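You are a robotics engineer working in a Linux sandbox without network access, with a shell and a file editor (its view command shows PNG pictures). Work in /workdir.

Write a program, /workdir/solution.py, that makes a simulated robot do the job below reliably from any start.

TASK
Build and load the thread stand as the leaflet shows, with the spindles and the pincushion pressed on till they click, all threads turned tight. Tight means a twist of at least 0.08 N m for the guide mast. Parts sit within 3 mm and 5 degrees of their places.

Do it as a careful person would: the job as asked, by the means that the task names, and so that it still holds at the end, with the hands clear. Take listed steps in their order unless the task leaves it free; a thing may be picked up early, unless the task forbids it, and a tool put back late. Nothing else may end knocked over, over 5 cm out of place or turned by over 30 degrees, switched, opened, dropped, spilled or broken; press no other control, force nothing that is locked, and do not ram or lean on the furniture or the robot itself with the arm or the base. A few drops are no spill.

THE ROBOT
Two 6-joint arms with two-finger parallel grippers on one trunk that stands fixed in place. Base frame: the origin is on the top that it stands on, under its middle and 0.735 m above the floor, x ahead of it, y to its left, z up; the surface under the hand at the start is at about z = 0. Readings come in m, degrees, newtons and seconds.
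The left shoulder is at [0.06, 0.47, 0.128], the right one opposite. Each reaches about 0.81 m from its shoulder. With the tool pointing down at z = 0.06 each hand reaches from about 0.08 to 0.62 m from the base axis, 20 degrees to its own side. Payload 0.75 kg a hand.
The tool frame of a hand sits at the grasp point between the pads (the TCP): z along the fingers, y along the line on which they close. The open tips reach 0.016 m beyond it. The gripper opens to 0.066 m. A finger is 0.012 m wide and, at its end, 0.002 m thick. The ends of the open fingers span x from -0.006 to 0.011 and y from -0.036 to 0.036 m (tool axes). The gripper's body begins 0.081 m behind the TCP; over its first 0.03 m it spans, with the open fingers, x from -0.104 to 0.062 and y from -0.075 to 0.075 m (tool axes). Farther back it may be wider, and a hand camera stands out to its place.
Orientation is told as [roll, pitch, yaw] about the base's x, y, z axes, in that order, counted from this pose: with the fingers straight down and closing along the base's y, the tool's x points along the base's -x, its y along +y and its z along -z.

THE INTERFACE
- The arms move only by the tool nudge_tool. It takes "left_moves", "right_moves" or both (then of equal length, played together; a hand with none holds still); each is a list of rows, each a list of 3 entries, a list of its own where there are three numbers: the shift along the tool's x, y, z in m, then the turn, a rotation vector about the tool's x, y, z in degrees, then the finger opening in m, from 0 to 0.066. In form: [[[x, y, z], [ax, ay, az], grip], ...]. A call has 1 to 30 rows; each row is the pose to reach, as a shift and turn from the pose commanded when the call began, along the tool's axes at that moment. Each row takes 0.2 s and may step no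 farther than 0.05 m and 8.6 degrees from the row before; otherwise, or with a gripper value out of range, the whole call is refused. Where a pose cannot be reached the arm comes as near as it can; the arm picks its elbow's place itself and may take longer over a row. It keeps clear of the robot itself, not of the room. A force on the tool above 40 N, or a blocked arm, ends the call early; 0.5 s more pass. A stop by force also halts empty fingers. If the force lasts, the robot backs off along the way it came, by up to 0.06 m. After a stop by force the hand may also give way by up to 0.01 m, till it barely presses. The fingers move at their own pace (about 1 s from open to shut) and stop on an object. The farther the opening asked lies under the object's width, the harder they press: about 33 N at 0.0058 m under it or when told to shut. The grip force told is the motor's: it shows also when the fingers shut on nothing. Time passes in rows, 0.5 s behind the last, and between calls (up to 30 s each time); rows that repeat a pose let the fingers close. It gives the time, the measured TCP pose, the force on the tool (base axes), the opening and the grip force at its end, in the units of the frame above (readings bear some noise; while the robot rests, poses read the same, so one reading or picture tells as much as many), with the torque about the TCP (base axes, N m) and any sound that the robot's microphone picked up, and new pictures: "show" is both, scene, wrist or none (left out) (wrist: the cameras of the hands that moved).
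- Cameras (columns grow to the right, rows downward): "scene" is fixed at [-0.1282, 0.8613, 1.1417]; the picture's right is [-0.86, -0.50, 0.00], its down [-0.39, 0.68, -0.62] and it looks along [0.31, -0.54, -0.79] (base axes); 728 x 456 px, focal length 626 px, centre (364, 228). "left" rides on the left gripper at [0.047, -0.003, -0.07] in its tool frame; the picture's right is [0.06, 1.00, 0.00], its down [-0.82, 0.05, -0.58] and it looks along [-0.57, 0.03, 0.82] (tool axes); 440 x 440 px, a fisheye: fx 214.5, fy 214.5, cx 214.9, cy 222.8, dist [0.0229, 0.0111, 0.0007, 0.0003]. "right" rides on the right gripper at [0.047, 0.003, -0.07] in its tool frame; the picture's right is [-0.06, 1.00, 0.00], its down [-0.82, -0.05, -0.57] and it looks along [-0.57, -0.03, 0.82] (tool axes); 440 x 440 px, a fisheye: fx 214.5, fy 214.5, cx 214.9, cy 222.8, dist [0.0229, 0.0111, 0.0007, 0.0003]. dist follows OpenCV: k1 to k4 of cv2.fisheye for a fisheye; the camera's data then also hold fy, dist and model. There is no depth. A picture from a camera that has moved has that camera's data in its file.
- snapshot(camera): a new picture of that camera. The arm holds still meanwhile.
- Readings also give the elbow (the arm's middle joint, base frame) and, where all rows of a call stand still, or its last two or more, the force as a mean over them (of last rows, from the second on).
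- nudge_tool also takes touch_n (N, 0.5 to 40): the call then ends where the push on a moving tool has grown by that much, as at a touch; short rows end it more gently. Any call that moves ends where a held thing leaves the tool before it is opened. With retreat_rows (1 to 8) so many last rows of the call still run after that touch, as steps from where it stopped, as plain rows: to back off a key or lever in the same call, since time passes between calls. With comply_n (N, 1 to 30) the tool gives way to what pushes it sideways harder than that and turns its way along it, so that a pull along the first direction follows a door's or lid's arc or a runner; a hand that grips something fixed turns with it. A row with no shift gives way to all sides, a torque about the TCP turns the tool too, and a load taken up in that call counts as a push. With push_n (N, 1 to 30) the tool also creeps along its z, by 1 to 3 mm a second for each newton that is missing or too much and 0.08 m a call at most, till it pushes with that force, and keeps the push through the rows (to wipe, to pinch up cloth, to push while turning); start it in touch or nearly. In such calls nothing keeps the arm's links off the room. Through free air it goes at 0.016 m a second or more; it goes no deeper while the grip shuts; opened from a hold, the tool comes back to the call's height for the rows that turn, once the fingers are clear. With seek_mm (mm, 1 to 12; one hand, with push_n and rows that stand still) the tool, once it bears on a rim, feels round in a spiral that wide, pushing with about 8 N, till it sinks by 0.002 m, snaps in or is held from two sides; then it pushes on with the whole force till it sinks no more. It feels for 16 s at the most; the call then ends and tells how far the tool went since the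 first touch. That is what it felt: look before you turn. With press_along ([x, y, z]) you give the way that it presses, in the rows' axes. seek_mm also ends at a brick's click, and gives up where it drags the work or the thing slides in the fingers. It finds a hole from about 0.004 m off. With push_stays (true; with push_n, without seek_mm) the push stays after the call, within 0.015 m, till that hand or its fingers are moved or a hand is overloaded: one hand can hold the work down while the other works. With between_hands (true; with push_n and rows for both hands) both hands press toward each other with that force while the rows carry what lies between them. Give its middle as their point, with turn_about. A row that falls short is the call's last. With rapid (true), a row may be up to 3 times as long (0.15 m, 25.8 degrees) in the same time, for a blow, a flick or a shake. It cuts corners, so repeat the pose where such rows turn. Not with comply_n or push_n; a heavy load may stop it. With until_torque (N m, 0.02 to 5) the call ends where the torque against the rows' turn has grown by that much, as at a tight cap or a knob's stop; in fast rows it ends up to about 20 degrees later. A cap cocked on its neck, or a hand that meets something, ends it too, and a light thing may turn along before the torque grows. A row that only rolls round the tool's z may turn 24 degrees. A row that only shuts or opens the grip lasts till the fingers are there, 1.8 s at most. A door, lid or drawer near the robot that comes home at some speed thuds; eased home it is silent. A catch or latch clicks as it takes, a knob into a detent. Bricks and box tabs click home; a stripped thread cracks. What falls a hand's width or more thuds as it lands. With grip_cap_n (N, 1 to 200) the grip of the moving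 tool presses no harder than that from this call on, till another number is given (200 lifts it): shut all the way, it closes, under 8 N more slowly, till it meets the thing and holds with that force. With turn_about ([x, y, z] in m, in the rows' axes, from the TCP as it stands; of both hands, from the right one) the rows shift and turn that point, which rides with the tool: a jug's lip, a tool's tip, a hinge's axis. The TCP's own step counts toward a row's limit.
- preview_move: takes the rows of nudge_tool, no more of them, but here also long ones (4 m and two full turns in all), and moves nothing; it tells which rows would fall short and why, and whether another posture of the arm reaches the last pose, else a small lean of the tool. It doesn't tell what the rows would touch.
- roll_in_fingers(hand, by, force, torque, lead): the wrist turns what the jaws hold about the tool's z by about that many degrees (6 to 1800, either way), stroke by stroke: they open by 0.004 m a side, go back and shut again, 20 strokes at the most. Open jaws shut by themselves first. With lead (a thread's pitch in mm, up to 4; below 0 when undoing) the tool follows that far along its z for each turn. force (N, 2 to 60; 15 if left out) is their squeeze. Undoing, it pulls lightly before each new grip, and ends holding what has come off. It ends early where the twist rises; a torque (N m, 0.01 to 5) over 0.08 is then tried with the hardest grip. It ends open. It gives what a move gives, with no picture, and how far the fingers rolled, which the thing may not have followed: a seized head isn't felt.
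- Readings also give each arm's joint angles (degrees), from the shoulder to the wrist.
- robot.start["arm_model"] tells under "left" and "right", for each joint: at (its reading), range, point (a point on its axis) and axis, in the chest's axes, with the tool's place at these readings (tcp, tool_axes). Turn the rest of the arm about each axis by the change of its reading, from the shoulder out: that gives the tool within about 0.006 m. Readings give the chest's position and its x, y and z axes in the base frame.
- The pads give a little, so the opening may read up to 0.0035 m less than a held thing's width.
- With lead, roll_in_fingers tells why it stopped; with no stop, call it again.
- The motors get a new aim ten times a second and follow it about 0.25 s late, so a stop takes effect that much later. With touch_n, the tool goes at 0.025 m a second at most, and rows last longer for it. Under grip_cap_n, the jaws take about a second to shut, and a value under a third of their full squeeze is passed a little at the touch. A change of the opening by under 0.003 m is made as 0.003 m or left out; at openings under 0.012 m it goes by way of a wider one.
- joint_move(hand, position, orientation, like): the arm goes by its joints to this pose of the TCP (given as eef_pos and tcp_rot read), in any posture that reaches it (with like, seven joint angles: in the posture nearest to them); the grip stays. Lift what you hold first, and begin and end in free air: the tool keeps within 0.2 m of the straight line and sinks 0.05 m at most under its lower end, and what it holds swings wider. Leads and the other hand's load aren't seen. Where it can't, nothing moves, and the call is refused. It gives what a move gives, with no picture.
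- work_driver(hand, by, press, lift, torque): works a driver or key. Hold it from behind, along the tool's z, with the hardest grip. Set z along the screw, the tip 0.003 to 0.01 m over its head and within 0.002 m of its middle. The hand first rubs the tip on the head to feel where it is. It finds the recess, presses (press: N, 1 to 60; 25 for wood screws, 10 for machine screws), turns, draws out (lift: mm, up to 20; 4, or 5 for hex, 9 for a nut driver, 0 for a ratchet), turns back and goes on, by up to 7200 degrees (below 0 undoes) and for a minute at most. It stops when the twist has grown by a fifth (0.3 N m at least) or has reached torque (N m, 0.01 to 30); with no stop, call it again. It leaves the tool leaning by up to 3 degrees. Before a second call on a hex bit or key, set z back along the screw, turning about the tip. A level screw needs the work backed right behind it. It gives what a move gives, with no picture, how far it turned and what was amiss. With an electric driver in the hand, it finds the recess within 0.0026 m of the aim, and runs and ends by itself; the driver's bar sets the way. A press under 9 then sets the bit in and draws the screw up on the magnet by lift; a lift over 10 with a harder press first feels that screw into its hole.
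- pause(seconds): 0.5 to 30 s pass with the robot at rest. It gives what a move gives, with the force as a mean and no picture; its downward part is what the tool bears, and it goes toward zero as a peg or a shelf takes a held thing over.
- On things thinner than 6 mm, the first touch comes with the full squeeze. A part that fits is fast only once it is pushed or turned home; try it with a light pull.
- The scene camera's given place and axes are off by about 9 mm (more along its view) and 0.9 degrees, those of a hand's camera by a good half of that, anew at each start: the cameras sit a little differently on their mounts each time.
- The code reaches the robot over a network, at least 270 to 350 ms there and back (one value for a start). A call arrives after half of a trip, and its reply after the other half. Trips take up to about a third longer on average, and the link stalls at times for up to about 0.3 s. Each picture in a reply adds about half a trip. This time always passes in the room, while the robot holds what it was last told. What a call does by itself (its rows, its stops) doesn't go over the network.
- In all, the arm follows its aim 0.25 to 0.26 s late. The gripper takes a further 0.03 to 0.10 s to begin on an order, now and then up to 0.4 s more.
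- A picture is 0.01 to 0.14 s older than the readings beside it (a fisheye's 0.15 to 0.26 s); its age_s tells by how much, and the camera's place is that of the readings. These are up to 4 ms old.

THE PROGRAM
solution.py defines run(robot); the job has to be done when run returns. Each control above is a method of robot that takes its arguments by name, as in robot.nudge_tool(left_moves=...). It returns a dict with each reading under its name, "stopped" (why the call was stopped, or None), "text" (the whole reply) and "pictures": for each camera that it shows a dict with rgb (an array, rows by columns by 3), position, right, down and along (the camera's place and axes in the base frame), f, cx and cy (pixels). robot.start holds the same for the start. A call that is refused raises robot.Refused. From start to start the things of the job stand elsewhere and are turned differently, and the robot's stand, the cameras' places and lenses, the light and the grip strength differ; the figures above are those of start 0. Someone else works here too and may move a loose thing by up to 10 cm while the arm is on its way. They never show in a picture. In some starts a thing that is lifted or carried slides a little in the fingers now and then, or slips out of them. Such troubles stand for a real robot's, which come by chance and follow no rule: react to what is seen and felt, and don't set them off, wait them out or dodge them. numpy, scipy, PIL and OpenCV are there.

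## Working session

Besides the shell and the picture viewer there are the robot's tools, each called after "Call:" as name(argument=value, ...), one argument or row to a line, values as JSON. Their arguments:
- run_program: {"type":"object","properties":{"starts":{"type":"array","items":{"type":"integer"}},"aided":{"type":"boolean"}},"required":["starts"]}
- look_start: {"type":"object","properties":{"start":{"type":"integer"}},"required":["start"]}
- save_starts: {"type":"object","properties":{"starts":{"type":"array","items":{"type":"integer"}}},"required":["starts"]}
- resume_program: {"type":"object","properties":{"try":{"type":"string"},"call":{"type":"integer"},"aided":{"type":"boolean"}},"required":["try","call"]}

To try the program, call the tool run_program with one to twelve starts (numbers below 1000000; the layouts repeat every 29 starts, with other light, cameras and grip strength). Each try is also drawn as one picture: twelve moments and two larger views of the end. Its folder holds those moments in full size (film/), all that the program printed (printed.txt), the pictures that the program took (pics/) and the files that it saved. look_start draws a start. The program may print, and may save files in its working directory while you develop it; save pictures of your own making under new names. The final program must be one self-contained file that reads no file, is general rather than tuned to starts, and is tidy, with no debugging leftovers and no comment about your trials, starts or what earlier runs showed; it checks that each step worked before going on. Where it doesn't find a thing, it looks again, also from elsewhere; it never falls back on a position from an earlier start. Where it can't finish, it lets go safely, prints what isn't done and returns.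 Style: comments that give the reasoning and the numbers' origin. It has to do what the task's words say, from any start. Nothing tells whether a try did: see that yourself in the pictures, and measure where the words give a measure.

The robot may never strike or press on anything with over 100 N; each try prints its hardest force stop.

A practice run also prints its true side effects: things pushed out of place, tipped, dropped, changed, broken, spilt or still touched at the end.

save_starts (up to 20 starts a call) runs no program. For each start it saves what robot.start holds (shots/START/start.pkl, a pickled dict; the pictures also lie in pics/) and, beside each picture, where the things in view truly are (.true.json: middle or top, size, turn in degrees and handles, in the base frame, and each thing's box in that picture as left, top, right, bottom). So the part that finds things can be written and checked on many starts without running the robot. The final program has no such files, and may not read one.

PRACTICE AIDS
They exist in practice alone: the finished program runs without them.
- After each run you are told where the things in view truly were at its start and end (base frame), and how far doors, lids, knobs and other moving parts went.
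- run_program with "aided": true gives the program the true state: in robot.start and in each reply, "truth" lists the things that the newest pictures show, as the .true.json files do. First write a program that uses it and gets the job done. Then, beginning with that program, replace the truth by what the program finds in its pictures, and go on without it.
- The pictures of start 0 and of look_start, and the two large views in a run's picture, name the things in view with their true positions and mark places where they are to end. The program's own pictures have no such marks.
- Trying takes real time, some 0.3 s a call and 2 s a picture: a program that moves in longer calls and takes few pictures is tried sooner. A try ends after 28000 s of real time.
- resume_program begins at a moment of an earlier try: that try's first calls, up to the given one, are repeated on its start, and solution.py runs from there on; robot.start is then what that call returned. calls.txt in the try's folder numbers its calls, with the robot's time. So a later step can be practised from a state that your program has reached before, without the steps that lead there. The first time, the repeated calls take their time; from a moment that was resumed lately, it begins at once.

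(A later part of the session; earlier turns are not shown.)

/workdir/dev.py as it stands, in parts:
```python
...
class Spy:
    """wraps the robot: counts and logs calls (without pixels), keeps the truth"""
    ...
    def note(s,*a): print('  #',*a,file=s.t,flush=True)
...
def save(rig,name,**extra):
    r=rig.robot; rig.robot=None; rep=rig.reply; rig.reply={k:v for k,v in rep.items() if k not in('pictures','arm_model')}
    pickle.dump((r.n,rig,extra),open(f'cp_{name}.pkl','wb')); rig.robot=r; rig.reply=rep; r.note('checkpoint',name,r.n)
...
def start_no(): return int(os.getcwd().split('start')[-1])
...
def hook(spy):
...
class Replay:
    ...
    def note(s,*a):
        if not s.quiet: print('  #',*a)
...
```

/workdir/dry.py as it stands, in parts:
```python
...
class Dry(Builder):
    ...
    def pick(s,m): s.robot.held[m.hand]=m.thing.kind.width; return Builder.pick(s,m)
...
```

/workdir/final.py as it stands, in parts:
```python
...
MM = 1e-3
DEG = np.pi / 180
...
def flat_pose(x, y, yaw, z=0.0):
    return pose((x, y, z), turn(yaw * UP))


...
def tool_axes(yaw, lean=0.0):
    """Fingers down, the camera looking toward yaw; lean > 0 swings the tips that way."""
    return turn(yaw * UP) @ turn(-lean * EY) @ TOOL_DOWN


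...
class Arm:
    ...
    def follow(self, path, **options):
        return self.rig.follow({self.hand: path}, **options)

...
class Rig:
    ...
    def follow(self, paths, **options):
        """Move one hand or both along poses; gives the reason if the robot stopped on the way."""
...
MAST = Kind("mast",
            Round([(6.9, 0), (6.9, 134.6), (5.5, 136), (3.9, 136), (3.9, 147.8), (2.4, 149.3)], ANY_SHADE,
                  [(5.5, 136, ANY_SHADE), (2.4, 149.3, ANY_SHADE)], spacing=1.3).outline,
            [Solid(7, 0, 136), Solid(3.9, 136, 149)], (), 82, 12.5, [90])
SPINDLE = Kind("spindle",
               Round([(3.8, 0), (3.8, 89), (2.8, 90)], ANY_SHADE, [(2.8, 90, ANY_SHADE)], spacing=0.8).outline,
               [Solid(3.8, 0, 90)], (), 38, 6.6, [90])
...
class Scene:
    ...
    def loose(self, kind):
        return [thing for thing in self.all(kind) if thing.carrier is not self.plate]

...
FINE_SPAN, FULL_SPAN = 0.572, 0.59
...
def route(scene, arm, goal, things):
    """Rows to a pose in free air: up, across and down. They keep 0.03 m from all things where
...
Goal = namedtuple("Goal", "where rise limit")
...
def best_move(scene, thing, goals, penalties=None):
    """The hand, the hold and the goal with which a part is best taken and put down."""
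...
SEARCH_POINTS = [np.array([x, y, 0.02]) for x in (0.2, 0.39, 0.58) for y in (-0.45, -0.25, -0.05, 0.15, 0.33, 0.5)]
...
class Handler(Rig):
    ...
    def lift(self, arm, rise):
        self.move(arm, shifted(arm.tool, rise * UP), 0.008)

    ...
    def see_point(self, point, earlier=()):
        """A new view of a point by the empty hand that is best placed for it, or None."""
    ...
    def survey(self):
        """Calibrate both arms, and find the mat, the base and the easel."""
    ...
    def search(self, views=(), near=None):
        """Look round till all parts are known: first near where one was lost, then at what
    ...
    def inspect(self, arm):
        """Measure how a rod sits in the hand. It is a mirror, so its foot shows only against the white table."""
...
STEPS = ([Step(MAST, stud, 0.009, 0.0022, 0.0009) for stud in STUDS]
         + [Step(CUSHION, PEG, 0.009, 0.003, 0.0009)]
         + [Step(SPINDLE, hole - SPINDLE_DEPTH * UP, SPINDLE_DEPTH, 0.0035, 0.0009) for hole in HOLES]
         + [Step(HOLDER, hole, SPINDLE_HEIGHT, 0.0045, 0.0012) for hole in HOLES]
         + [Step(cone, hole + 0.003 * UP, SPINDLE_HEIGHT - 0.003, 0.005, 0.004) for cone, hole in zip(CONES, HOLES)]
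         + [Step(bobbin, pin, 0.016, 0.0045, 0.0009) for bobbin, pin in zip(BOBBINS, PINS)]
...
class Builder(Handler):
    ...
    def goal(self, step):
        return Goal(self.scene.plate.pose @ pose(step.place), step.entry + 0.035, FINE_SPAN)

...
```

```bash
cd /workdir && cat src/p2_edges.py src/p2b_shapes.py
```

```text
# ----------------------------------------------------------------------------
# Pictures, and fitting the outlines of known shapes to their edges.
#
# An outline is an array with a row for each edge point, in the shape's frame:
# the point, the edge's direction, the outward direction, a weight for red, green
# and blue (the weighted colour rises outward), and 1 where it may also fall.
# ----------------------------------------------------------------------------
DARKER = (0.33, 0.33, 0.33, 0)
BRIGHTER = (-0.33, -0.33, -0.33, 0)
ANY_SHADE = (0.33, 0.33, 0.33, 1)
PROFILE_STEP = 0.5  # px between the samples across an edge
EDGE_FLOOR = 0.02  # relative change per px that grain and soft shadows stay under
# Straight edges fit best with the lens's centre this many px off the given one.
CENTRE_OFFSET = np.array([-0.2, -0.9])


class View:
    """A hand camera's picture, with the readings that belong to it."""

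    def __init__(self, hand, picture, width, nominal_mount):
        self.hand, self.width, self.rgb = hand, width, picture["rgb"]
        self.focal = np.array([picture["f"], picture["fy"]])
        self.centre = np.array([picture["cx"], picture["cy"]]) + CENTRE_OFFSET
        self.dist = np.array(picture["dist"])
        self.read = camera_of(picture) @ inverse(nominal_mount)
        self.joints = joints_for(hand, self.read)
        self.tool = self.camera = None  # true poses, set by the calibration
        self.jitter = np.eye(4)  # what the calibration's model leaves over in this picture
        self.free = np.ones(self.rgb.shape[:2], np.uint8)
        self.white = np.ones(3)
        self.faces_plate = self.shows_plate = False  # whether it should show the base plate, and does

    def _radius_factor(self, angle):
        return 1 + angle**2 * np.polyval(self.dist[::-1], angle**2)

    def project(self, points):
        """Pixels of points in the camera's frame (OpenCV's fisheye model)."""
        points = np.asarray(points, float)
        aside = np.hypot(points[..., 0], points[..., 1]) + 1e-12
        angle = np.arctan2(aside, points[..., 2])
        scale = angle * self._radius_factor(angle) / aside
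        return points[..., :2] * scale[..., None] * self.focal + self.centre

    def pixels(self, points):
        return self.project(apply(inverse(self.camera), points))

    def shows(self, pixels):
        """Which pixels lie in the picture and are not covered."""
        index = np.round(pixels).astype(int)
        limit = np.array(self.free.shape[::-1]) - 3
        inside = ((index >= 3) & (index < limit)).all(-1)
        index = np.clip(index, 0, limit)
        return inside & (self.free[index[..., 1], index[..., 0]] > 0)

    def colours(self, pixels):
        grid = np.atleast_2d(pixels).astype(np.float32)
        grid = grid if grid.ndim == 3 else grid[None]
        found = cv2.remap(self.rgb.astype(np.float32), grid[..., 0], grid[..., 1],
                          cv2.INTER_LINEAR, borderMode=cv2.BORDER_REPLICATE)
        return found.reshape(np.shape(pixels)[:-1] + (3,))

    def uncover(self):
        """Everything inside the fisheye's image circle (67 degrees) counts as seen."""
        self.free[:] = 0
        cv2.circle(self.free, tuple(np.int32(self.centre)), int(1.17 * self.focal[0]), 1, -1)

    def cover_fingers(self):
        for side in (1, -1):
            corners = FINGER_SHADOW * [1, side, 1] + [0, side * self.width / 2, 0]
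            rim = np.vstack([np.linspace(a, b, 10) for a, b in zip(corners, np.roll(corners, -1, 0))])
            cv2.fillPoly(self.free, [np.int32(np.round(self.pixels(apply(self.tool, rim))))], 0)

    def cover(self, points, free=0):
        """Leave out the part of the picture that the hull of these points takes up; or take it in."""
        local = apply(inverse(self.camera), points)
        local = local[local[:, 2] > 0]
        if len(local) > 2:
            hull = cv2.convexHull(np.int32(np.round(self.project(local))))
            cv2.fillConvexPoly(self.free, hull, free)
            cv2.polylines(self.free, [hull], True, free, 15 if free else 3)


def camera_of(picture):
    u, _, v = np.linalg.svd(np.c_[picture["right"], picture["down"], picture["along"]])
    return pose(picture["position"], u @ v)


def line_edge(a, b, outward, look, count):
    a, b = np.array(a, float), np.array(b, float)
    points = a + (b - a) * ((np.arange(count) + 0.5) / count)[:, None]
    return np.hstack([points, np.tile(np.r_[unit(b - a), outward, look], (count, 1))])


def ring_edge(centre, radius, look, count):
    angle = np.arange(count) * 2 * np.pi / count
    outward = np.c_[np.cos(angle), np.sin(angle), 0 * angle]
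    return np.hstack([centre + radius * outward, np.cross(UP, outward), outward,
                      np.tile(look, (count, 1))])


def slab_edges(eye, half, bottom, top, side_look, top_look, spacing):
    """A slab's silhouette: the lower edge of a side that faces the eye, else the upper one."""
    edges = []
    for axis, sign in itertools.product((0, 1), (1, -1)):
        outward, along = sign * np.eye(3)[axis], half[1 - axis] * np.eye(3)[1 - axis]
        facing = sign * eye[axis] > half[axis]
        middle = half[axis] * outward + UP * (bottom if facing else top)
        edges.append(line_edge(middle - along, middle + along, outward, side_look if facing else top_look,
                               max(3, int(2 * half[1 - axis] / spacing))))
    return np.vstack(edges)


def any_shade(outline):
    """The outline for a close fit: a colour's edge lies inside a shaded or shiny rim."""
    return lambda eye: outline(eye) * np.r_[np.ones(12), 0] + np.r_[np.zeros(12), 1]


def edge_profiles(view, in_camera, outline, reach):
    """For the outline's visible points: how strongly the picture shows such an edge at each
    offset up to reach px, and how that offset changes with a twist of the shape."""
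    edges = outline(inverse(in_camera)[:3, 3])
    edges = edges[view.shows(view.project(apply(in_camera, edges[:, :3])))]
    if not len(edges):
        return np.zeros((0, int(2 * reach / PROFILE_STEP) + 1)), np.zeros((0, 6))
    points, tiny = edges[:, :3], 1e-5
    pixel = view.project(apply(in_camera, points))
    slope = np.stack([view.project(apply(in_camera, points + tiny * e)) - pixel
                      for e in np.eye(3)], -1) / tiny
    along = unit(np.einsum("nij,nj->ni", slope, edges[:, 3:6]))
    normal = along[:, ::-1] * [1, -1]
    normal *= np.sign(np.einsum("ni,nij,nj->n", normal, slope, edges[:, 6:9]))[:, None]
    by_shift = np.einsum("ni,nij->nj", normal, slope)
    margin = 4
    offsets = np.arange(-reach - margin, reach + margin + 0.01, PROFILE_STEP)
    grid = pixel[:, None] + offsets[:, None] * normal[:, None]
    samples = view.colours(np.vstack([grid + k * along[:, None] for k in (-1.2, 0, 1.2)]))
    samples = samples.reshape(3, len(points), -1, 3).mean(0) / view.white
    # Dividing by the local level makes an edge in shadow count as much as one in the light.
    change = (gaussian_filter1d(samples, 1.4, axis=1, order=1) / PROFILE_STEP
              / (gaussian_filter1d(samples.mean(2, keepdims=True), 8, axis=1) + 12))
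    strength = np.einsum("nsc,nc->ns", change, edges[:, 9:12])
    strength = np.where(edges[:, 12:13] > 0, np.sqrt((change**2).mean(2)), strength) * view.shows(grid)
    cut = int(margin / PROFILE_STEP)
    return strength[:, cut:-cut], np.hstack([by_shift, np.cross(points, by_shift)])


def nearest_edges(strength, reach):
    """The offset and strength of each profile's best peak, nearer ones preferred."""
    offsets = np.arange(-reach, reach + 0.01, PROFILE_STEP)
    peak = (strength[:, 1:-1] > strength[:, :-2]) & (strength[:, 1:-1] >= strength[:, 2:])
    merit = peak * np.maximum(strength[:, 1:-1], 0) * np.exp(-(offsets[1:-1] / reach) ** 2)
    rows, best = np.arange(len(strength)), merit.argmax(1) + 1
    a, b, c = (strength[rows, best + k] for k in (-1, 0, 1))
    found = merit.max(1) > 0
    fine = np.where(found, (a - c) / np.minimum(2 * (a - 2 * b + c), -1e-9), 0)
    return offsets[best] + PROFILE_STEP * fine, b * found


Fit = namedtuple("Fit", "z weight found seen")


def fit_outlines(pairs, place, size, start=None):
    """Find the unknowns z (a priori standard normal) for which the outlines lie on the edges.

    pairs are (view, outline); place(z) gives each shape's pose in its view's camera frame.
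    Gives z, its inverse covariance, and for each pair how many points were found and seen.
    With a z to start from, only the edges next to that are taken.
    """
    def linearise(z):
        poses, tiny = place(z), 1e-3
        back = [inverse(p) for p in poses]
        steps = np.array([[b @ p for b, p in zip(back, place(z + tiny * e))] for e in np.eye(size)])
        twists = np.concatenate([steps[..., :3, 3], steps[..., [2, 0, 1], [1, 2, 0]]], -1)
        return twists.transpose(1, 2, 0) / tiny

    def measure(z, reach):
        parts = [edge_profiles(view, p, outline, reach) for (view, outline), p in zip(pairs, place(z))]
        owner = np.concatenate([np.full(len(s), i) for i, (s, _) in enumerate(parts)]).astype(int)
        return (np.vstack([s for s, _ in parts]),
                np.vstack([j @ t for (_, j), t in zip(parts, twists)]), owner)

    z = np.zeros(size) if start is None else start
    twists = linearise(z)
    for spread in (1.0, 0.3) if start is None else ():
        _, jacobian, _ = measure(z, 1)
        if len(jacobian) < 6:
            break
        doubt = spread * np.percentile(np.linalg.norm(jacobian, axis=1), 80)
        if doubt < 1.2:
            break
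        reach = int(np.clip(2.5 * doubt, 4, 45))
        strength, jacobian, _ = measure(z, reach)
        z = z + search_edges(strength, jacobian, reach, z, spread)
        twists = linearise(z) if spread == 1.0 else twists
    for reach in (4, 3, 2):
        strength, jacobian, owner = measure(z, reach)
        offset, height = nearest_edges(strength, reach)
        trust, step = np.clip(height / EDGE_FLOOR - 1, 0, 2) / 2, np.zeros(size)
        for scale in (0.6 * reach, 0.4 * reach, 0.8):
            # Neighbouring points err alike, so each counts as if it were 0.7 px uncertain.
            weight = trust / (1 + ((offset - jacobian @ step) / scale) ** 2) ** 2 / 0.7**2
            normal = jacobian.T @ (jacobian * weight[:, None]) + np.eye(size)
            step = np.linalg.solve(normal, jacobian.T @ (weight * offset) - z)
        z = z + step
    good = (trust > 0) & (abs(offset - jacobian @ step) < 1.0)
    return Fit(z, normal, np.bincount(owner, good, len(pairs)), np.bincount(owner, None, len(pairs)))


def rough_merits(view, poses, edges):
    """From 0 to 1 for each of many poses in the camera's frame: how well these edge points lie,
    to within a few pixels, on edges that run their way."""
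    rgb = np.float32(view.rgb / view.white)
    level = cv2.GaussianBlur(rgb.mean(2), (0, 0), 4) + 12
    down, right = (gaussian_filter(rgb, (0.8, 0.8, 0), order=order) for order in ((1, 0, 0), (0, 1, 0)))
    # Doubling a slope's angle makes rising and falling edges alike.
    slopes = gaussian_filter(((right + 1j * down) ** 2).mean(2) / level**2, 1.2)
    pixel, ahead = (view.project(points @ poses[:, :3, :3].transpose(0, 2, 1) + poses[:, None, :3, 3])
                    for points in (edges[:, :3], edges[:, :3] + 1e-4 * edges[:, 3:6]))
    column, row = np.moveaxis(np.clip(pixel.round().astype(int), 0, len(slopes) - 1), -1, 0)
    across = -(slopes[row, column] / np.exp(2j * np.angle((ahead - pixel) @ [1, 1j]))).real
    return np.where(view.shows(pixel), np.tanh(np.sqrt(np.maximum(across, 0)) / (2 * EDGE_FLOOR)), 0.4).mean(1)


def search_edges(strength, jacobian, reach, z, spread):
    """The step of z that puts the most points on an edge, by ever narrower random trials."""
    rng = np.random.default_rng(0)
    _, gain, ways = np.linalg.svd(jacobian, full_matrices=False)
    ways = ways[: max(1, int((gain > 0.5 * np.sqrt(len(jacobian))).sum()))]
    moves, rows = jacobian @ ways.T, np.arange(len(jacobian))
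    merit = np.tanh(np.maximum(strength, 0) / (3 * EDGE_FLOOR))
    mean, factor = np.zeros(len(ways)), spread * np.eye(len(ways))
    for _ in range(7):
        blur = max(1.0, 0.3 * np.median(np.linalg.norm(moves @ factor, axis=1)) / PROFILE_STEP)
        soft = gaussian_filter1d(maximum_filter1d(merit, int(blur) | 1, axis=1), 0.6 * blur, axis=1)
        soft[:, [0, -1]] = 0
        trials = mean + rng.standard_normal((800, len(ways))) @ factor.T
        index = np.clip(((trials @ moves.T + reach) / PROFILE_STEP + 0.5).astype(int), 0, soft.shape[1] - 1)
        score = 60 * soft[rows, index].mean(1) - 0.5 * ((trials @ ways + z) ** 2).sum(1)
        best = trials[np.argsort(-score)[:30]]
        mean = best.mean(0)
        factor = np.linalg.cholesky(1.4 * np.atleast_2d(np.cov(best.T)) + 1e-8 * np.eye(len(ways)))
    return mean @ ways


class Round:
    """A turned shape: (radius, height) corners in mm from the foot up, and how its
    silhouette looks. rings are further circles in it: (radius, height, look)."""

    def __init__(self, profile, look, rings=(), spacing=2.5):
        corners = MM * np.array([(0, profile[0][1]), *profile, (0, profile[-1][1])], float)
        self.radii, self.heights = corners.T
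        self.look, self.spacing = look, spacing * MM
        rise = unit(np.diff(corners, axis=0))
        self.normals = np.c_[rise[:, 1], -rise[:, 0]]  # of each face: outward and upward parts
        # Each convex corner is a circle, of which a stretch can be part of the silhouette.
        circles = [(self._circle(*corners[i + 1], look), self.normals[i], self.normals[i + 1])
                   for i in range(len(rise) - 1)
                   if rise[i, 0] * rise[i + 1, 1] - rise[i, 1] * rise[i + 1, 0] > 1e-3]
        self.circles = np.vstack([points for points, _, _ in circles])
        self.faces = [np.vstack([c[0][:, 6:9] * c[k][0] + UP * c[k][1] for c in circles]) for k in (1, 2)]
        self.rings = np.vstack([np.zeros((0, 13))] + [self._circle(MM * r, MM * z, ring_look)
                                                      for r, z, ring_look in rings])

    def _circle(self, radius, height, look):
        return ring_edge(height * UP, radius, look, max(12, int(2 * np.pi * radius / self.spacing)))

    def radius_at(self, height):
        return np.interp(height, self.heights + 1e-9 * np.arange(len(self.heights)), self.radii, 0, 0)

    def hides(self, points, eye, beyond=False):
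        """Whether the shape lies before these points, or with beyond, anywhere on their rays."""
        steps = 3 * self.radii.max() * np.linspace(-1 if beyond else 0.02, 1, 41) ** 3
        probes = points[:, None] + steps[:, None] * unit(eye - points)[:, None]
        return (np.hypot(probes[..., 0], probes[..., 1]) < self.radius_at(probes[..., 2]) - 0.3 * MM).any(1)

    def outline(self, eye):
        rim = self.circles.copy()
        facing = [((eye - rim[:, :3]) * normals).sum(1) for normals in self.faces]
        rim[:, 6:9] = unit(self.faces[0] * abs(facing[1])[:, None] + self.faces[1] * abs(facing[0])[:, None])
        edges = [rim[facing[0] * facing[1] < 0]]
        bearing, distance = np.arctan2(eye[1], eye[0]), np.hypot(eye[0], eye[1]) + 1e-9
        for i, (outward, upward) in enumerate(self.normals):
            radii, heights = self.radii[i:i + 2], self.heights[i:i + 2]
            count = int(round(np.hypot(np.ptp(radii), np.ptp(heights)) / self.spacing))
            if outward < 0.05 or not count:
                continue
            cosine = (radii[0] - upward / outward * (eye[2] - heights[0])) / distance
            for side in (1, -1) if abs(cosine) < 1 else ():
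                radial = about_z(bearing + side * np.arccos(cosine))[:, 0]
                ends = radii[:, None] * radial + heights[:, None] * UP
                edges.append(line_edge(*ends, outward * radial + upward * UP, self.look, min(count, 14)))
        edges = np.vstack(edges)
        edges = edges[~self.hides(edges[:, :3], eye, beyond=True)]
        return np.vstack([edges, self.rings[~self.hides(self.rings[:, :3], eye)]])
```

```bash
cd /workdir && cat > solution.py <<'E'
import sys
sys.path.insert(0,'/workdir')
import dev
from dev import *
def drop(b,kind,number,rng):
    step=STEPS[number]; goal=b.goal(step)
    things=[t for t in b.scene.loose(kind)]
    move=min((best_move(b.scene,t,[Goal(flat_pose(.3,.17,0,.023),.045,FULL_SPAN)._replace(where=flat_pose(.3,.2,0,.1))]) for t in things),key=lambda m:m.cost)
    arm=b.pick(move)
    b.inspect(arm)
    tool=arm.tool.copy(); tool[:3,3]=[rng.uniform(.22,.38),rng.uniform(.05,.28),.075+kind.grip+.01]
    tool[:3,:3]=tool_axes(-30*DEG,0)
    path=route(b.scene,arm,tool,b.scene.things)+[tool]
    k=int(rng.uniform(.1,1)*len(path))
    arm.follow(path[:max(k-2,1)])
    arm.grip=arm.width+.01; arm.load=None
    arm.follow(path[max(k-2,1):k+1] or [path[-1]])
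    at=arm.tool[:3,3]; b.note('dropped',kind.name,at/MM); print('dropped',kind.name,b.robot.n,at/MM)
    b.lift(arm,.03)
    V=[]
    for i in range(3): V+=filter(None,[b.see_point(np.r_[at[:2],.02],V)])
def run(robot):
    b=Builder(Spy(robot)); dev.DEBUG=hook(b.robot); rng=np.random.default_rng(start_no())
    b.search(b.survey())
    for kind,n in ((SPINDLE,3),(MAST,0),(SPINDLE,4)):
        try: drop(b,kind,n,rng)
        except Trouble as t: print('T',t)
        except Exception: print(traceback.format_exc()[-600:])
    save(b,f'dropped_{b.robot.n}')
    for p in SEARCH_POINTS:
        if p[1]>-.1:
            try: b.see_point(p)
            except Trouble as t: print('T',t)
    b.robot.snapshot(camera='scene')
    save(b,f'looked_{b.robot.n}')
E
python3 -c "import ast;ast.parse(open('/workdir/solution.py').read())"
```

```text
(no output)
```

Call:
run_program(
  starts=[0,1,2,3,4,7,8,10,13,16],
  aided=true,
)

```text
start 0: the program ran to its end; ended at 348 s after 149 calls; force stops 0; side effects: none; picture: runs/036_start0/film.png
truly, at the start (base frame, m): thread stand base middle [0.399, -0.003, 0.024], turned -179.0 degrees; cone holder middle [0.347, 0.147, 0.024], turned -18.0 degrees; quilting thread cone middle [0.502, -0.246, 0.042], turned -2.0 degrees; large metal bobbin middle [0.36, -0.21, 0.015], turned 90.0 degrees; cone holder middle [0.375, 0.33, 0.024], turned 90.0 degrees; quilting thread cone middle [0.441, -0.126, 0.042], turned 126.0 degrees; large metal bobbin middle [0.32, -0.332, 0.015], turned 13.0 degrees; cone holder middle [0.317, 0.207, 0.024], turned 81.0 degrees; quilting thread cone middle [0.545, -0.391, 0.039], turned -48.0 degrees; large metal bobbin middle [0.369, -0.124, 0.015], turned 166.0 degrees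; thread guide bar middle [0.304, 0.413, 0.014], turned -76.0 degrees; steel spindle middle [0.47, 0.375, 0.058], turned 90.0 degrees; steel spindle middle [0.47, 0.33, 0.058], turned 90.0 degrees; steel spindle middle [0.47, 0.285, 0.058], turned 90.0 degrees; guide mast middle [0.47, 0.42, 0.088], turned 90.0 degrees; guide mast middle [0.47, 0.24, 0.088], turned 90.0 degrees
truly, at the end (base frame, m): thread stand base middle [0.399, -0.003, 0.024], turned -179.0 degrees; cone holder middle [0.347, 0.147, 0.024], turned -18.0 degrees; quilting thread cone middle [0.502, -0.246, 0.042], turned -2.0 degrees; large metal bobbin middle [0.36, -0.21, 0.015], turned 90.0 degrees; cone holder middle [0.375, 0.33, 0.024], turned 90.0 degrees; quilting thread cone middle [0.441, -0.126, 0.042], turned 126.0 degrees; large metal bobbin middle [0.32, -0.332, 0.015], turned 13.0 degrees; cone holder middle [0.317, 0.207, 0.024], turned 81.0 degrees; quilting thread cone middle [0.546, -0.39, 0.039], turned -48.0 degrees; large metal bobbin middle [0.369, -0.124, 0.015], turned 166.0 degrees; thread guide bar middle [0.304, 0.413, 0.014], turned -76.0 degrees; steel spindle middle [0.419, 0.26, 0.054], turned 105.0 degrees; steel spindle middle [0.53, 0.357, 0.054], turned 120.0 degrees; steel spindle middle [0.468, 0.287, 0.058], turned 90.0 degrees; guide mast middle [0.096, 0.271, 0.007], turned -61.0 degrees; guide mast middle [0.468, 0.242, 0.088], turned 90.0 degrees
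dropped spindle 59 [525.32 357.08 245.97]
dropped mast 87 [220.68 237.76 164.98]
dropped spindle 110 [359.24 229.95 198.05]

start 1: the program ran to its end; ended at 316 s after 137 calls; force stops 1, the hardest at 40 N; side effects: none; picture: runs/036_start1/film.png
truly, at the start (base frame, m): thread stand base middle [0.472, 0.054, 0.024], turned 84.0 degrees; cone holder middle [0.389, 0.351, 0.024], turned -32.0 degrees; quilting thread cone middle [0.523, -0.275, 0.042], turned -44.0 degrees; large metal bobbin middle [0.314, -0.218, 0.015], turned -43.0 degrees; cone holder middle [0.395, 0.454, 0.024], turned -85.0 degrees; quilting thread cone middle [0.502, -0.144, 0.042], turned -80.0 degrees; large metal bobbin middle [0.348, -0.292, 0.015], turned -85.0 degrees; cone holder middle [0.56, 0.402, 0.021], turned 169.0 degrees; quilting thread cone middle [0.383, -0.472, 0.033], turned -101.0 degrees; large metal bobbin middle [0.312, -0.16, 0.015], turned 162.0 degrees; thread guide bar middle [0.211, 0.151, 0.014], turned 81.0 degrees; steel spindle middle [0.47, 0.375, 0.058], turned 90.0 degrees; steel spindle middle [0.47, 0.33, 0.058], turned 90.0 degrees; steel spindle middle [0.47, 0.285, 0.058], turned 90.0 degrees; guide mast middle [0.47, 0.42, 0.088], turned 90.0 degrees; guide mast middle [0.47, 0.24, 0.088], turned 90.0 degrees
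truly, at the end (base frame, m): thread stand base middle [0.472, 0.054, 0.024], turned 84.0 degrees; cone holder middle [0.389, 0.351, 0.024], turned -32.0 degrees; quilting thread cone middle [0.523, -0.275, 0.042], turned -44.0 degrees; large metal bobbin middle [0.314, -0.218, 0.015], turned -43.0 degrees; cone holder middle [0.395, 0.454, 0.024], turned -85.0 degrees; quilting thread cone middle [0.502, -0.144, 0.042], turned -80.0 degrees; large metal bobbin middle [0.348, -0.292, 0.015], turned -85.0 degrees; cone holder middle [0.628, 0.419, 0.015], turned -129.0 degrees; quilting thread cone middle [0.383, -0.472, 0.033], turned -101.0 degrees; large metal bobbin middle [0.312, -0.16, 0.015], turned 162.0 degrees; thread guide bar middle [0.211, 0.151, 0.014], turned 81.0 degrees; steel spindle middle [0.468, 0.378, 0.058], turned 89.0 degrees; steel spindle middle [0.643, 0.358, 0.004], turned -33.0 degrees; steel spindle middle [0.469, 0.285, 0.058], turned 90.0 degrees; guide mast middle [0.574, 0.381, 0.007], turned -14.0 degrees; guide mast middle [0.469, 0.24, 0.088], turned 90.0 degrees
dropped spindle 61 [508.12 317.63 203.56]
dropped mast 90 [436.7  247.3  308.48]
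T the left hand was stopped: stopped in row 6 (left hand): the force on the tool passed its limit at 40 N (the readings are from after the stop); the commanded pose is now the measured one

start 2: the program crashed; ended at 70 s after 41 calls; force stops 0; side effects: none; picture: runs/036_start2/film.png
truly, at the start (base frame, m): thread stand base middle [0.381, 0.024, 0.024], turned 178.0 degrees; cone holder middle [0.386, 0.349, 0.024], turned -98.0 degrees; quilting thread cone middle [0.469, -0.494, 0.039], turned -16.0 degrees; large metal bobbin middle [0.325, -0.438, 0.015], turned -50.0 degrees; cone holder middle [0.564, 0.217, 0.02], turned 114.0 degrees; quilting thread cone middle [0.515, -0.21, 0.042], turned -145.0 degrees; large metal bobbin middle [0.317, -0.305, 0.015], turned -140.0 degrees; cone holder middle [0.561, 0.325, 0.021], turned -84.0 degrees; quilting thread cone middle [0.51, -0.392, 0.042], turned -32.0 degrees; large metal bobbin middle [0.365, -0.135, 0.015], turned 125.0 degrees; thread guide bar middle [0.25, 0.283, 0.014], turned -46.0 degrees; steel spindle middle [0.47, 0.275, 0.058], turned 90.0 degrees; steel spindle middle [0.47, 0.23, 0.058], turned 90.0 degrees; steel spindle middle [0.47, 0.185, 0.058], turned 90.0 degrees; guide mast middle [0.47, 0.32, 0.088], turned 90.0 degrees; guide mast middle [0.47, 0.14, 0.088], turned 90.0 degrees
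truly, at the end (base frame, m): thread stand base middle [0.381, 0.024, 0.024], turned 178.0 degrees; cone holder middle [0.386, 0.349, 0.024], turned -98.0 degrees; quilting thread cone middle [0.469, -0.494, 0.039], turned -16.0 degrees; large metal bobbin middle [0.325, -0.438, 0.015], turned -50.0 degrees; cone holder middle [0.564, 0.217, 0.02], turned 114.0 degrees; quilting thread cone middle [0.515, -0.21, 0.042], turned -145.0 degrees; large metal bobbin middle [0.317, -0.305, 0.015], turned -140.0 degrees; cone holder middle [0.561, 0.325, 0.021], turned -84.0 degrees; quilting thread cone middle [0.51, -0.392, 0.042], turned -32.0 degrees; large metal bobbin middle [0.365, -0.135, 0.015], turned 125.0 degrees; thread guide bar middle [0.25, 0.283, 0.014], turned -46.0 degrees; steel spindle middle [0.47, 0.275, 0.058], turned 90.0 degrees; steel spindle middle [0.47, 0.23, 0.058], turned 90.0 degrees; steel spindle middle [0.47, 0.185, 0.058], turned 90.0 degrees; guide mast middle [0.47, 0.32, 0.088], turned 90.0 degrees; guide mast middle [0.47, 0.14, 0.088], turned 90.0 degrees
Traceback (most recent call last):
  File "solution.py", line 24, in run
    b.search(b.survey())
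    ~~~~~~~~^^^^^^^^^^^^
  File "/workdir/src/p8_handling.py", line 260, in search
    hints = self.take_stock(views) if views else [] if near is None else [np.r_[near[:2], 0.02]]
            ~~~~~~~~~~~~~~~^^^^^^^
  File "/workdir/src/p8_handling.py", line 243, in take_stock
    for merit, where in self.scene.find(kind, views, self.missing(kind)) if self.missing(kind) > 0 else ():
                        ~~~~~~~~~~~~~~~^^^^^^^^^^^^^^^^^^^^^^^^^^^^^^^^^
  File "/workdir/src/p6_finding.py", line 305, in find
    merit, where = self.identify(kind, views_of(np.r_[xy, height], views, known, 3), xy, 0.3 * kind.radius)
                   ~~~~~~~~~~~~~^^^^^^^^^^^^^^^^^^^^^^^^^^^^^^^^^^^^^^^^^^^^^^^^^^^^^^^^^^^^^^^^^^^^^^^^^^^
  File "/workdir/src/p6_finding.py", line 281, in identify
    where, merit = fit_pose(kind, views, guess, shift, 0.0007 + 0.02 * tilt, tilt, spin)
                   ~~~~~~~~^^^^^^^^^^^^^^^^^^^^^^^^^^^^^^^^^^^^^^^^^^^^^^^^^^^^^^^^^^^^^
  File "/workdir/src/p6_finding.py", line 145, in fit_pose
    match = colour_match(kind, views, part_at(fit.z))
  File "/workdir/src/p6_finding.py", line 111, in colour_match
    rgb, zone = view.colours(pixels) / view.white, (points[:, 2] > 0.0105) * (len(kind.colours) - 1)
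                ~~~~~~~~~~~~^^^^^^^^
  File "/workdir/src/p2_edges.py", line 58, in colours
    found = cv2.remap(self.rgb.astype(np.float32), grid[..., 0], grid[..., 1],
cv2.error: OpenCV(4.12.0) /io/opencv/modules/imgproc/src/imgwarp.cpp:1703: error: (-215:Assertion failed) !_map1.empty() in function 'remap'

start 3: the program ran to its end; ended at 376 s after 153 calls; force stops 0; side effects: none; picture: runs/036_start3/film.png
truly, at the start (base frame, m): thread stand base middle [0.38, 0.05, 0.024], turned -90.0 degrees; cone holder middle [0.405, 0.416, 0.024], turned 72.0 degrees; quilting thread cone middle [0.451, -0.47, 0.033], turned 84.0 degrees; large metal bobbin middle [0.327, -0.177, 0.015], turned 62.0 degrees; cone holder middle [0.342, 0.257, 0.024], turned -73.0 degrees; quilting thread cone middle [0.511, 0.086, 0.042], turned 54.0 degrees; large metal bobbin middle [0.358, -0.294, 0.015], turned -152.0 degrees; cone holder middle [0.531, 0.435, 0.024], turned -178.0 degrees; quilting thread cone middle [0.497, -0.316, 0.042], turned 164.0 degrees; large metal bobbin middle [0.359, -0.368, 0.015], turned 177.0 degrees; thread guide bar middle [0.249, 0.126, 0.014], turned 105.0 degrees; steel spindle middle [0.47, 0.375, 0.058], turned 90.0 degrees; steel spindle middle [0.47, 0.33, 0.058], turned 90.0 degrees; steel spindle middle [0.47, 0.285, 0.058], turned 90.0 degrees; guide mast middle [0.47, 0.42, 0.088], turned 90.0 degrees; guide mast middle [0.47, 0.24, 0.088], turned 90.0 degrees
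truly, at the end (base frame, m): thread stand base middle [0.38, 0.05, 0.024], turned -90.0 degrees; cone holder middle [0.405, 0.416, 0.024], turned 72.0 degrees; quilting thread cone middle [0.451, -0.47, 0.033], turned 84.0 degrees; large metal bobbin middle [0.327, -0.177, 0.015], turned 62.0 degrees; cone holder middle [0.342, 0.257, 0.024], turned -73.0 degrees; quilting thread cone middle [0.511, 0.086, 0.042], turned 54.0 degrees; large metal bobbin middle [0.358, -0.294, 0.015], turned -152.0 degrees; cone holder middle [0.532, 0.437, 0.024], turned -178.0 degrees; quilting thread cone middle [0.497, -0.316, 0.042], turned 164.0 degrees; large metal bobbin middle [0.359, -0.368, 0.015], turned 177.0 degrees; thread guide bar middle [0.249, 0.126, 0.014], turned 105.0 degrees; steel spindle middle [0.34, 0.109, 0.027], turned -108.0 degrees; steel spindle middle [0.295, 0.128, 0.013], turned 158.0 degrees; steel spindle middle [0.469, 0.285, 0.058], turned 90.0 degrees; guide mast middle [0.595, 0.317, 0.011], turned -37.0 degrees; guide mast middle [0.47, 0.24, 0.088], turned 90.0 degrees
dropped spindle 58 [233.82 102.95 195.39]
dropped mast 84 [430.26 230.81 310.87]
dropped spindle 110 [297.57  85.73 220.24]

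start 4: the program ran to its end; ended at 350 s after 152 calls; force stops 0; side effects: none; picture: runs/036_start4/film.png
truly, at the start (base frame, m): thread stand base middle [0.38, 0.05, 0.024], turned -90.0 degrees; cone holder middle [0.388, 0.336, 0.024], turned -87.0 degrees; quilting thread cone middle [0.446, -0.465, 0.033], turned 110.0 degrees; large metal bobbin middle [0.347, -0.378, 0.015], turned 7.0 degrees; cone holder middle [0.436, 0.492, 0.02], turned -64.0 degrees; quilting thread cone middle [0.494, -0.021, 0.042], turned -147.0 degrees; large metal bobbin middle [0.321, -0.111, 0.015], turned -1.0 degrees; cone holder middle [0.368, 0.234, 0.024], turned -155.0 degrees; quilting thread cone middle [0.432, -0.34, 0.042], turned 3.0 degrees; large metal bobbin middle [0.348, -0.218, 0.015], turned -172.0 degrees; thread guide bar middle [0.224, 0.317, 0.014], turned -137.0 degrees; steel spindle middle [0.47, 0.375, 0.058], turned 90.0 degrees; steel spindle middle [0.47, 0.33, 0.058], turned 90.0 degrees; steel spindle middle [0.47, 0.285, 0.058], turned 90.0 degrees; guide mast middle [0.47, 0.42, 0.088], turned 90.0 degrees; guide mast middle [0.47, 0.24, 0.088], turned 90.0 degrees
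truly, at the end (base frame, m): thread stand base middle [0.38, 0.05, 0.024], turned -90.0 degrees; cone holder middle [0.388, 0.336, 0.024], turned -87.0 degrees; quilting thread cone middle [0.446, -0.465, 0.033], turned 110.0 degrees; large metal bobbin middle [0.347, -0.378, 0.015], turned 7.0 degrees; cone holder middle [0.436, 0.492, 0.02], turned -64.0 degrees; quilting thread cone middle [0.494, -0.021, 0.042], turned -147.0 degrees; large metal bobbin middle [0.321, -0.111, 0.015], turned -1.0 degrees; cone holder middle [0.368, 0.234, 0.024], turned -155.0 degrees; quilting thread cone middle [0.432, -0.34, 0.042], turned 3.0 degrees; large metal bobbin middle [0.348, -0.218, 0.015], turned -172.0 degrees; thread guide bar middle [0.224, 0.317, 0.014], turned -137.0 degrees; steel spindle middle [0.371, 0.108, 0.032], turned -112.0 degrees; steel spindle middle [0.349, 0.121, 0.027], turned -14.0 degrees; steel spindle middle [0.469, 0.286, 0.058], turned 90.0 degrees; guide mast middle [0.414, 0.364, 0.084], turned 92.0 degrees; guide mast middle [0.469, 0.241, 0.088], turned 90.0 degrees
dropped spindle 59 [373.78 166.33 127.59]
dropped mast 86 [363.24 295.34 239.36]
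dropped spindle 113 [349.45  89.97 152.08]

start 7: the program ran to its end; ended at 347 s after 149 calls; force stops 0; side effects: none; picture: runs/036_start7/film.png
truly, at the start (base frame, m): thread stand base middle [0.383, -0.002, 0.024], turned -90.0 degrees; cone holder middle [0.398, 0.271, 0.024], turned -176.0 degrees; quilting thread cone middle [0.54, -0.392, 0.042], turned 128.0 degrees; large metal bobbin middle [0.314, -0.18, 0.015], turned -162.0 degrees; cone holder middle [0.358, 0.17, 0.024], turned -12.0 degrees; quilting thread cone middle [0.517, -0.168, 0.042], turned 48.0 degrees; large metal bobbin middle [0.337, -0.35, 0.015], turned -178.0 degrees; cone holder middle [0.541, 0.319, 0.024], turned -88.0 degrees; quilting thread cone middle [0.399, -0.45, 0.038], turned 78.0 degrees; large metal bobbin middle [0.35, -0.307, 0.015], turned 47.0 degrees; thread guide bar middle [0.226, 0.26, 0.014], turned 118.0 degrees; steel spindle middle [0.474, 0.323, 0.058], turned 90.0 degrees; steel spindle middle [0.474, 0.278, 0.058], turned 90.0 degrees; steel spindle middle [0.474, 0.233, 0.058], turned 90.0 degrees; guide mast middle [0.474, 0.368, 0.088], turned 90.0 degrees; guide mast middle [0.474, 0.188, 0.088], turned 90.0 degrees
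truly, at the end (base frame, m): thread stand base middle [0.383, -0.002, 0.024], turned -90.0 degrees; cone holder middle [0.398, 0.271, 0.024], turned -176.0 degrees; quilting thread cone middle [0.54, -0.392, 0.042], turned 128.0 degrees; large metal bobbin middle [0.314, -0.18, 0.015], turned -162.0 degrees; cone holder middle [0.358, 0.17, 0.024], turned -12.0 degrees; quilting thread cone middle [0.517, -0.168, 0.042], turned 48.0 degrees; large metal bobbin middle [0.337, -0.35, 0.015], turned -178.0 degrees; cone holder middle [0.541, 0.319, 0.024], turned -88.0 degrees; quilting thread cone middle [0.399, -0.45, 0.038], turned 78.0 degrees; large metal bobbin middle [0.35, -0.307, 0.015], turned 47.0 degrees; thread guide bar middle [0.226, 0.26, 0.014], turned 118.0 degrees; steel spindle middle [0.323, 0.344, 0.013], turned 89.0 degrees; steel spindle middle [0.31, 0.212, 0.013], turned -21.0 degrees; steel spindle middle [0.473, 0.234, 0.058], turned 90.0 degrees; guide mast middle [0.33, 0.101, 0.03], turned 75.0 degrees; guide mast middle [0.473, 0.189, 0.088], turned 90.0 degrees
dropped spindle 59 [319.1  255.62 163.59]
dropped mast 87 [255.6  118.38 178.92]
dropped spindle 112 [220.03 238.08 157.39]

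start 8: the program ran to its end; ended at 349 s after 148 calls; force stops 0; side effects: none; picture: runs/036_start8/film.png
truly, at the start (base frame, m): thread stand base middle [0.38, -0.05, 0.024], turned -90.0 degrees; cone holder middle [0.351, 0.153, 0.024], turned -76.0 degrees; quilting thread cone middle [0.546, -0.329, 0.042], turned 176.0 degrees; large metal bobbin middle [0.36, -0.31, 0.015], turned 90.0 degrees; cone holder middle [0.548, 0.332, 0.024], turned 172.0 degrees; quilting thread cone middle [0.505, -0.133, 0.042], turned 7.0 degrees; large metal bobbin middle [0.32, -0.436, 0.015], turned 170.0 degrees; cone holder middle [0.373, 0.216, 0.024], turned 7.0 degrees; quilting thread cone middle [0.428, -0.495, 0.039], turned -15.0 degrees; large metal bobbin middle [0.336, -0.252, 0.015], turned 67.0 degrees; thread guide bar middle [0.212, 0.276, 0.014], turned 136.0 degrees; steel spindle middle [0.47, 0.275, 0.058], turned 90.0 degrees; steel spindle middle [0.47, 0.23, 0.058], turned 90.0 degrees; steel spindle middle [0.47, 0.185, 0.058], turned 90.0 degrees; guide mast middle [0.47, 0.32, 0.088], turned 90.0 degrees; guide mast middle [0.47, 0.14, 0.088], turned 90.0 degrees
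truly, at the end (base frame, m): thread stand base middle [0.38, -0.05, 0.024], turned -90.0 degrees; cone holder middle [0.351, 0.153, 0.024], turned -76.0 degrees; quilting thread cone middle [0.546, -0.329, 0.042], turned 176.0 degrees; large metal bobbin middle [0.36, -0.31, 0.015], turned 90.0 degrees; cone holder middle [0.548, 0.332, 0.024], turned 172.0 degrees; quilting thread cone middle [0.505, -0.133, 0.042], turned 7.0 degrees; large metal bobbin middle [0.32, -0.436, 0.015], turned 170.0 degrees; cone holder middle [0.37, 0.207, 0.024], turned 12.0 degrees; quilting thread cone middle [0.428, -0.496, 0.039], turned -15.0 degrees; large metal bobbin middle [0.336, -0.252, 0.015], turned 67.0 degrees; thread guide bar middle [0.212, 0.276, 0.014], turned 136.0 degrees; steel spindle middle [0.434, 0.335, 0.013], turned 180.0 degrees; steel spindle middle [0.421, 0.43, 0.004], turned -48.0 degrees; steel spindle middle [0.469, 0.186, 0.058], turned 90.0 degrees; guide mast middle [0.349, 0.298, 0.016], turned -25.0 degrees; guide mast middle [0.47, 0.141, 0.088], turned 90.0 degrees
dropped spindle 57 [371.94 319.   165.68]
dropped mast 82 [399.16 297.69 203.83]
dropped spindle 108 [446.29 335.9  158.7 ]

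start 10: the program ran to its end; ended at 354 s after 151 calls; force stops 0; side effects: none; picture: runs/036_start10/film.png
truly, at the start (base frame, m): thread stand base middle [0.38, 0.05, 0.024], turned -90.0 degrees; cone holder middle [0.332, 0.347, 0.024], turned 109.0 degrees; quilting thread cone middle [0.538, -0.367, 0.042], turned -4.0 degrees; large metal bobbin middle [0.311, -0.337, 0.015], turned -46.0 degrees; cone holder middle [0.345, 0.256, 0.024], turned 52.0 degrees; quilting thread cone middle [0.503, 0.049, 0.042], turned -158.0 degrees; large metal bobbin middle [0.377, -0.372, 0.015], turned -33.0 degrees; cone holder middle [0.372, 0.459, 0.024], turned -132.0 degrees; quilting thread cone middle [0.57, -0.199, 0.038], turned -3.0 degrees; large metal bobbin middle [0.316, -0.128, 0.015], turned -45.0 degrees; thread guide bar middle [0.255, 0.154, 0.014], turned 78.0 degrees; steel spindle middle [0.47, 0.375, 0.058], turned 90.0 degrees; steel spindle middle [0.47, 0.33, 0.058], turned 90.0 degrees; steel spindle middle [0.47, 0.285, 0.058], turned 90.0 degrees; guide mast middle [0.47, 0.42, 0.088], turned 90.0 degrees; guide mast middle [0.47, 0.24, 0.088], turned 90.0 degrees
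truly, at the end (base frame, m): thread stand base middle [0.38, 0.05, 0.024], turned -90.0 degrees; cone holder middle [0.329, 0.346, 0.024], turned 110.0 degrees; quilting thread cone middle [0.538, -0.367, 0.042], turned -3.0 degrees; large metal bobbin middle [0.311, -0.337, 0.015], turned -46.0 degrees; cone holder middle [0.345, 0.256, 0.024], turned 52.0 degrees; quilting thread cone middle [0.503, 0.049, 0.042], turned -158.0 degrees; large metal bobbin middle [0.377, -0.372, 0.015], turned -33.0 degrees; cone holder middle [0.372, 0.459, 0.024], turned -132.0 degrees; quilting thread cone middle [0.57, -0.199, 0.038], turned -3.0 degrees; large metal bobbin middle [0.316, -0.128, 0.015], turned -45.0 degrees; thread guide bar middle [0.255, 0.154, 0.014], turned 78.0 degrees; steel spindle middle [0.354, 0.329, 0.013], turned 9.0 degrees; steel spindle middle [0.388, 0.156, 0.027], turned 154.0 degrees; steel spindle middle [0.469, 0.285, 0.058], turned 91.0 degrees; guide mast middle [0.471, 0.508, 0.075], turned 108.0 degrees; guide mast middle [0.469, 0.24, 0.088], turned 91.0 degrees
dropped spindle 56 [370.06 102.25 170.23]
dropped mast 84 [462.44 424.04 240.31]
dropped spindle 112 [394.56 262.93 201.67]

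start 13: the program ran to its end; ended at 359 s after 155 calls; force stops 0; side effects: none; picture: runs/036_start13/film.png
truly, at the start (base frame, m): thread stand base middle [0.378, 0.065, 0.024], turned -90.0 degrees; cone holder middle [0.34, 0.505, 0.021], turned 117.0 degrees; quilting thread cone middle [0.397, -0.328, 0.042], turned -121.0 degrees; large metal bobbin middle [0.339, -0.191, 0.015], turned 4.0 degrees; cone holder middle [0.557, 0.464, 0.021], turned 151.0 degrees; quilting thread cone middle [0.494, 0.023, 0.042], turned 73.0 degrees; large metal bobbin middle [0.36, -0.255, 0.015], turned 90.0 degrees; cone holder middle [0.344, 0.277, 0.024], turned 125.0 degrees; quilting thread cone middle [0.549, -0.336, 0.042], turned -115.0 degrees; large metal bobbin middle [0.316, -0.292, 0.015], turned -153.0 degrees; thread guide bar middle [0.249, 0.288, 0.014], turned -75.0 degrees; steel spindle middle [0.466, 0.39, 0.058], turned 90.0 degrees; steel spindle middle [0.466, 0.345, 0.058], turned 90.0 degrees; steel spindle middle [0.467, 0.3, 0.058], turned 90.0 degrees; guide mast middle [0.466, 0.435, 0.088], turned 90.0 degrees; guide mast middle [0.467, 0.255, 0.088], turned 90.0 degrees
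truly, at the end (base frame, m): thread stand base middle [0.378, 0.065, 0.024], turned -90.0 degrees; cone holder middle [0.34, 0.505, 0.021], turned 117.0 degrees; quilting thread cone middle [0.397, -0.328, 0.042], turned -121.0 degrees; large metal bobbin middle [0.339, -0.191, 0.015], turned 4.0 degrees; cone holder middle [0.557, 0.464, 0.021], turned 151.0 degrees; quilting thread cone middle [0.494, 0.023, 0.042], turned 73.0 degrees; large metal bobbin middle [0.36, -0.255, 0.015], turned 90.0 degrees; cone holder middle [0.344, 0.277, 0.024], turned 125.0 degrees; quilting thread cone middle [0.549, -0.336, 0.042], turned -115.0 degrees; large metal bobbin middle [0.316, -0.292, 0.015], turned -153.0 degrees; thread guide bar middle [0.249, 0.288, 0.014], turned -75.0 degrees; steel spindle middle [0.253, -0.029, 0.013], turned 8.0 degrees; steel spindle middle [0.394, 0.292, 0.013], turned 150.0 degrees; steel spindle middle [0.466, 0.301, 0.058], turned 91.0 degrees; guide mast middle [0.344, 0.038, 0.03], turned 70.0 degrees; guide mast middle [0.466, 0.256, 0.088], turned 91.0 degrees
dropped spindle 60 [357.83 246.72 165.92]
dropped mast 85 [261.07  67.26 168.9 ]
dropped spindle 113 [320.19  51.2  138.36]

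start 16: the program ran to its end; ended at 344 s after 147 calls; force stops 0; side effects: none; picture: runs/036_start16/film.png
truly, at the start (base frame, m): thread stand base middle [0.427, -0.01, 0.024], turned 2.0 degrees; cone holder middle [0.394, 0.4, 0.024], turned -30.0 degrees; quilting thread cone middle [0.56, -0.372, 0.039], turned 146.0 degrees; large metal bobbin middle [0.373, -0.385, 0.012], turned -5.0 degrees; cone holder middle [0.393, 0.467, 0.024], turned -34.0 degrees; quilting thread cone middle [0.531, -0.154, 0.042], turned -13.0 degrees; large metal bobbin middle [0.326, -0.339, 0.015], turned -85.0 degrees; cone holder middle [0.384, 0.32, 0.024], turned -89.0 degrees; quilting thread cone middle [0.541, -0.261, 0.042], turned 134.0 degrees; large metal bobbin middle [0.354, -0.18, 0.015], turned 161.0 degrees; thread guide bar middle [0.239, 0.373, 0.014], turned 32.0 degrees; steel spindle middle [0.47, 0.375, 0.058], turned 90.0 degrees; steel spindle middle [0.47, 0.33, 0.058], turned 90.0 degrees; steel spindle middle [0.47, 0.285, 0.058], turned 90.0 degrees; guide mast middle [0.47, 0.42, 0.088], turned 90.0 degrees; guide mast middle [0.47, 0.24, 0.088], turned 90.0 degrees
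truly, at the end (base frame, m): thread stand base middle [0.427, -0.01, 0.024], turned 2.0 degrees; cone holder middle [0.394, 0.4, 0.024], turned -30.0 degrees; quilting thread cone middle [0.56, -0.372, 0.039], turned 146.0 degrees; large metal bobbin middle [0.373, -0.385, 0.012], turned -5.0 degrees; quilting thread cone middle [0.531, -0.154, 0.042], turned -13.0 degrees; large metal bobbin middle [0.326, -0.339, 0.015], turned -85.0 degrees; cone holder middle [0.384, 0.32, 0.024], turned -89.0 degrees; quilting thread cone middle [0.541, -0.261, 0.042], turned 135.0 degrees; large metal bobbin middle [0.354, -0.18, 0.015], turned 161.0 degrees; thread guide bar middle [0.239, 0.373, 0.014], turned 32.0 degrees; steel spindle middle [0.522, 0.341, 0.013], turned 163.0 degrees; steel spindle middle [0.588, 0.377, 0.009], turned 95.0 degrees; steel spindle middle [0.469, 0.286, 0.058], turned 90.0 degrees; guide mast middle [0.402, 0.508, 0.012], turned 117.0 degrees; guide mast middle [0.47, 0.241, 0.088], turned 90.0 degrees; red pincushion middle [0.132, -0.075, 0.014], turned 125.0 degrees
dropped spindle 58 [524.32 362.91 263.35]
dropped mast 83 [502.2  475.63 240.56]
dropped spindle 106 [538.42 385.95 193.24]
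```

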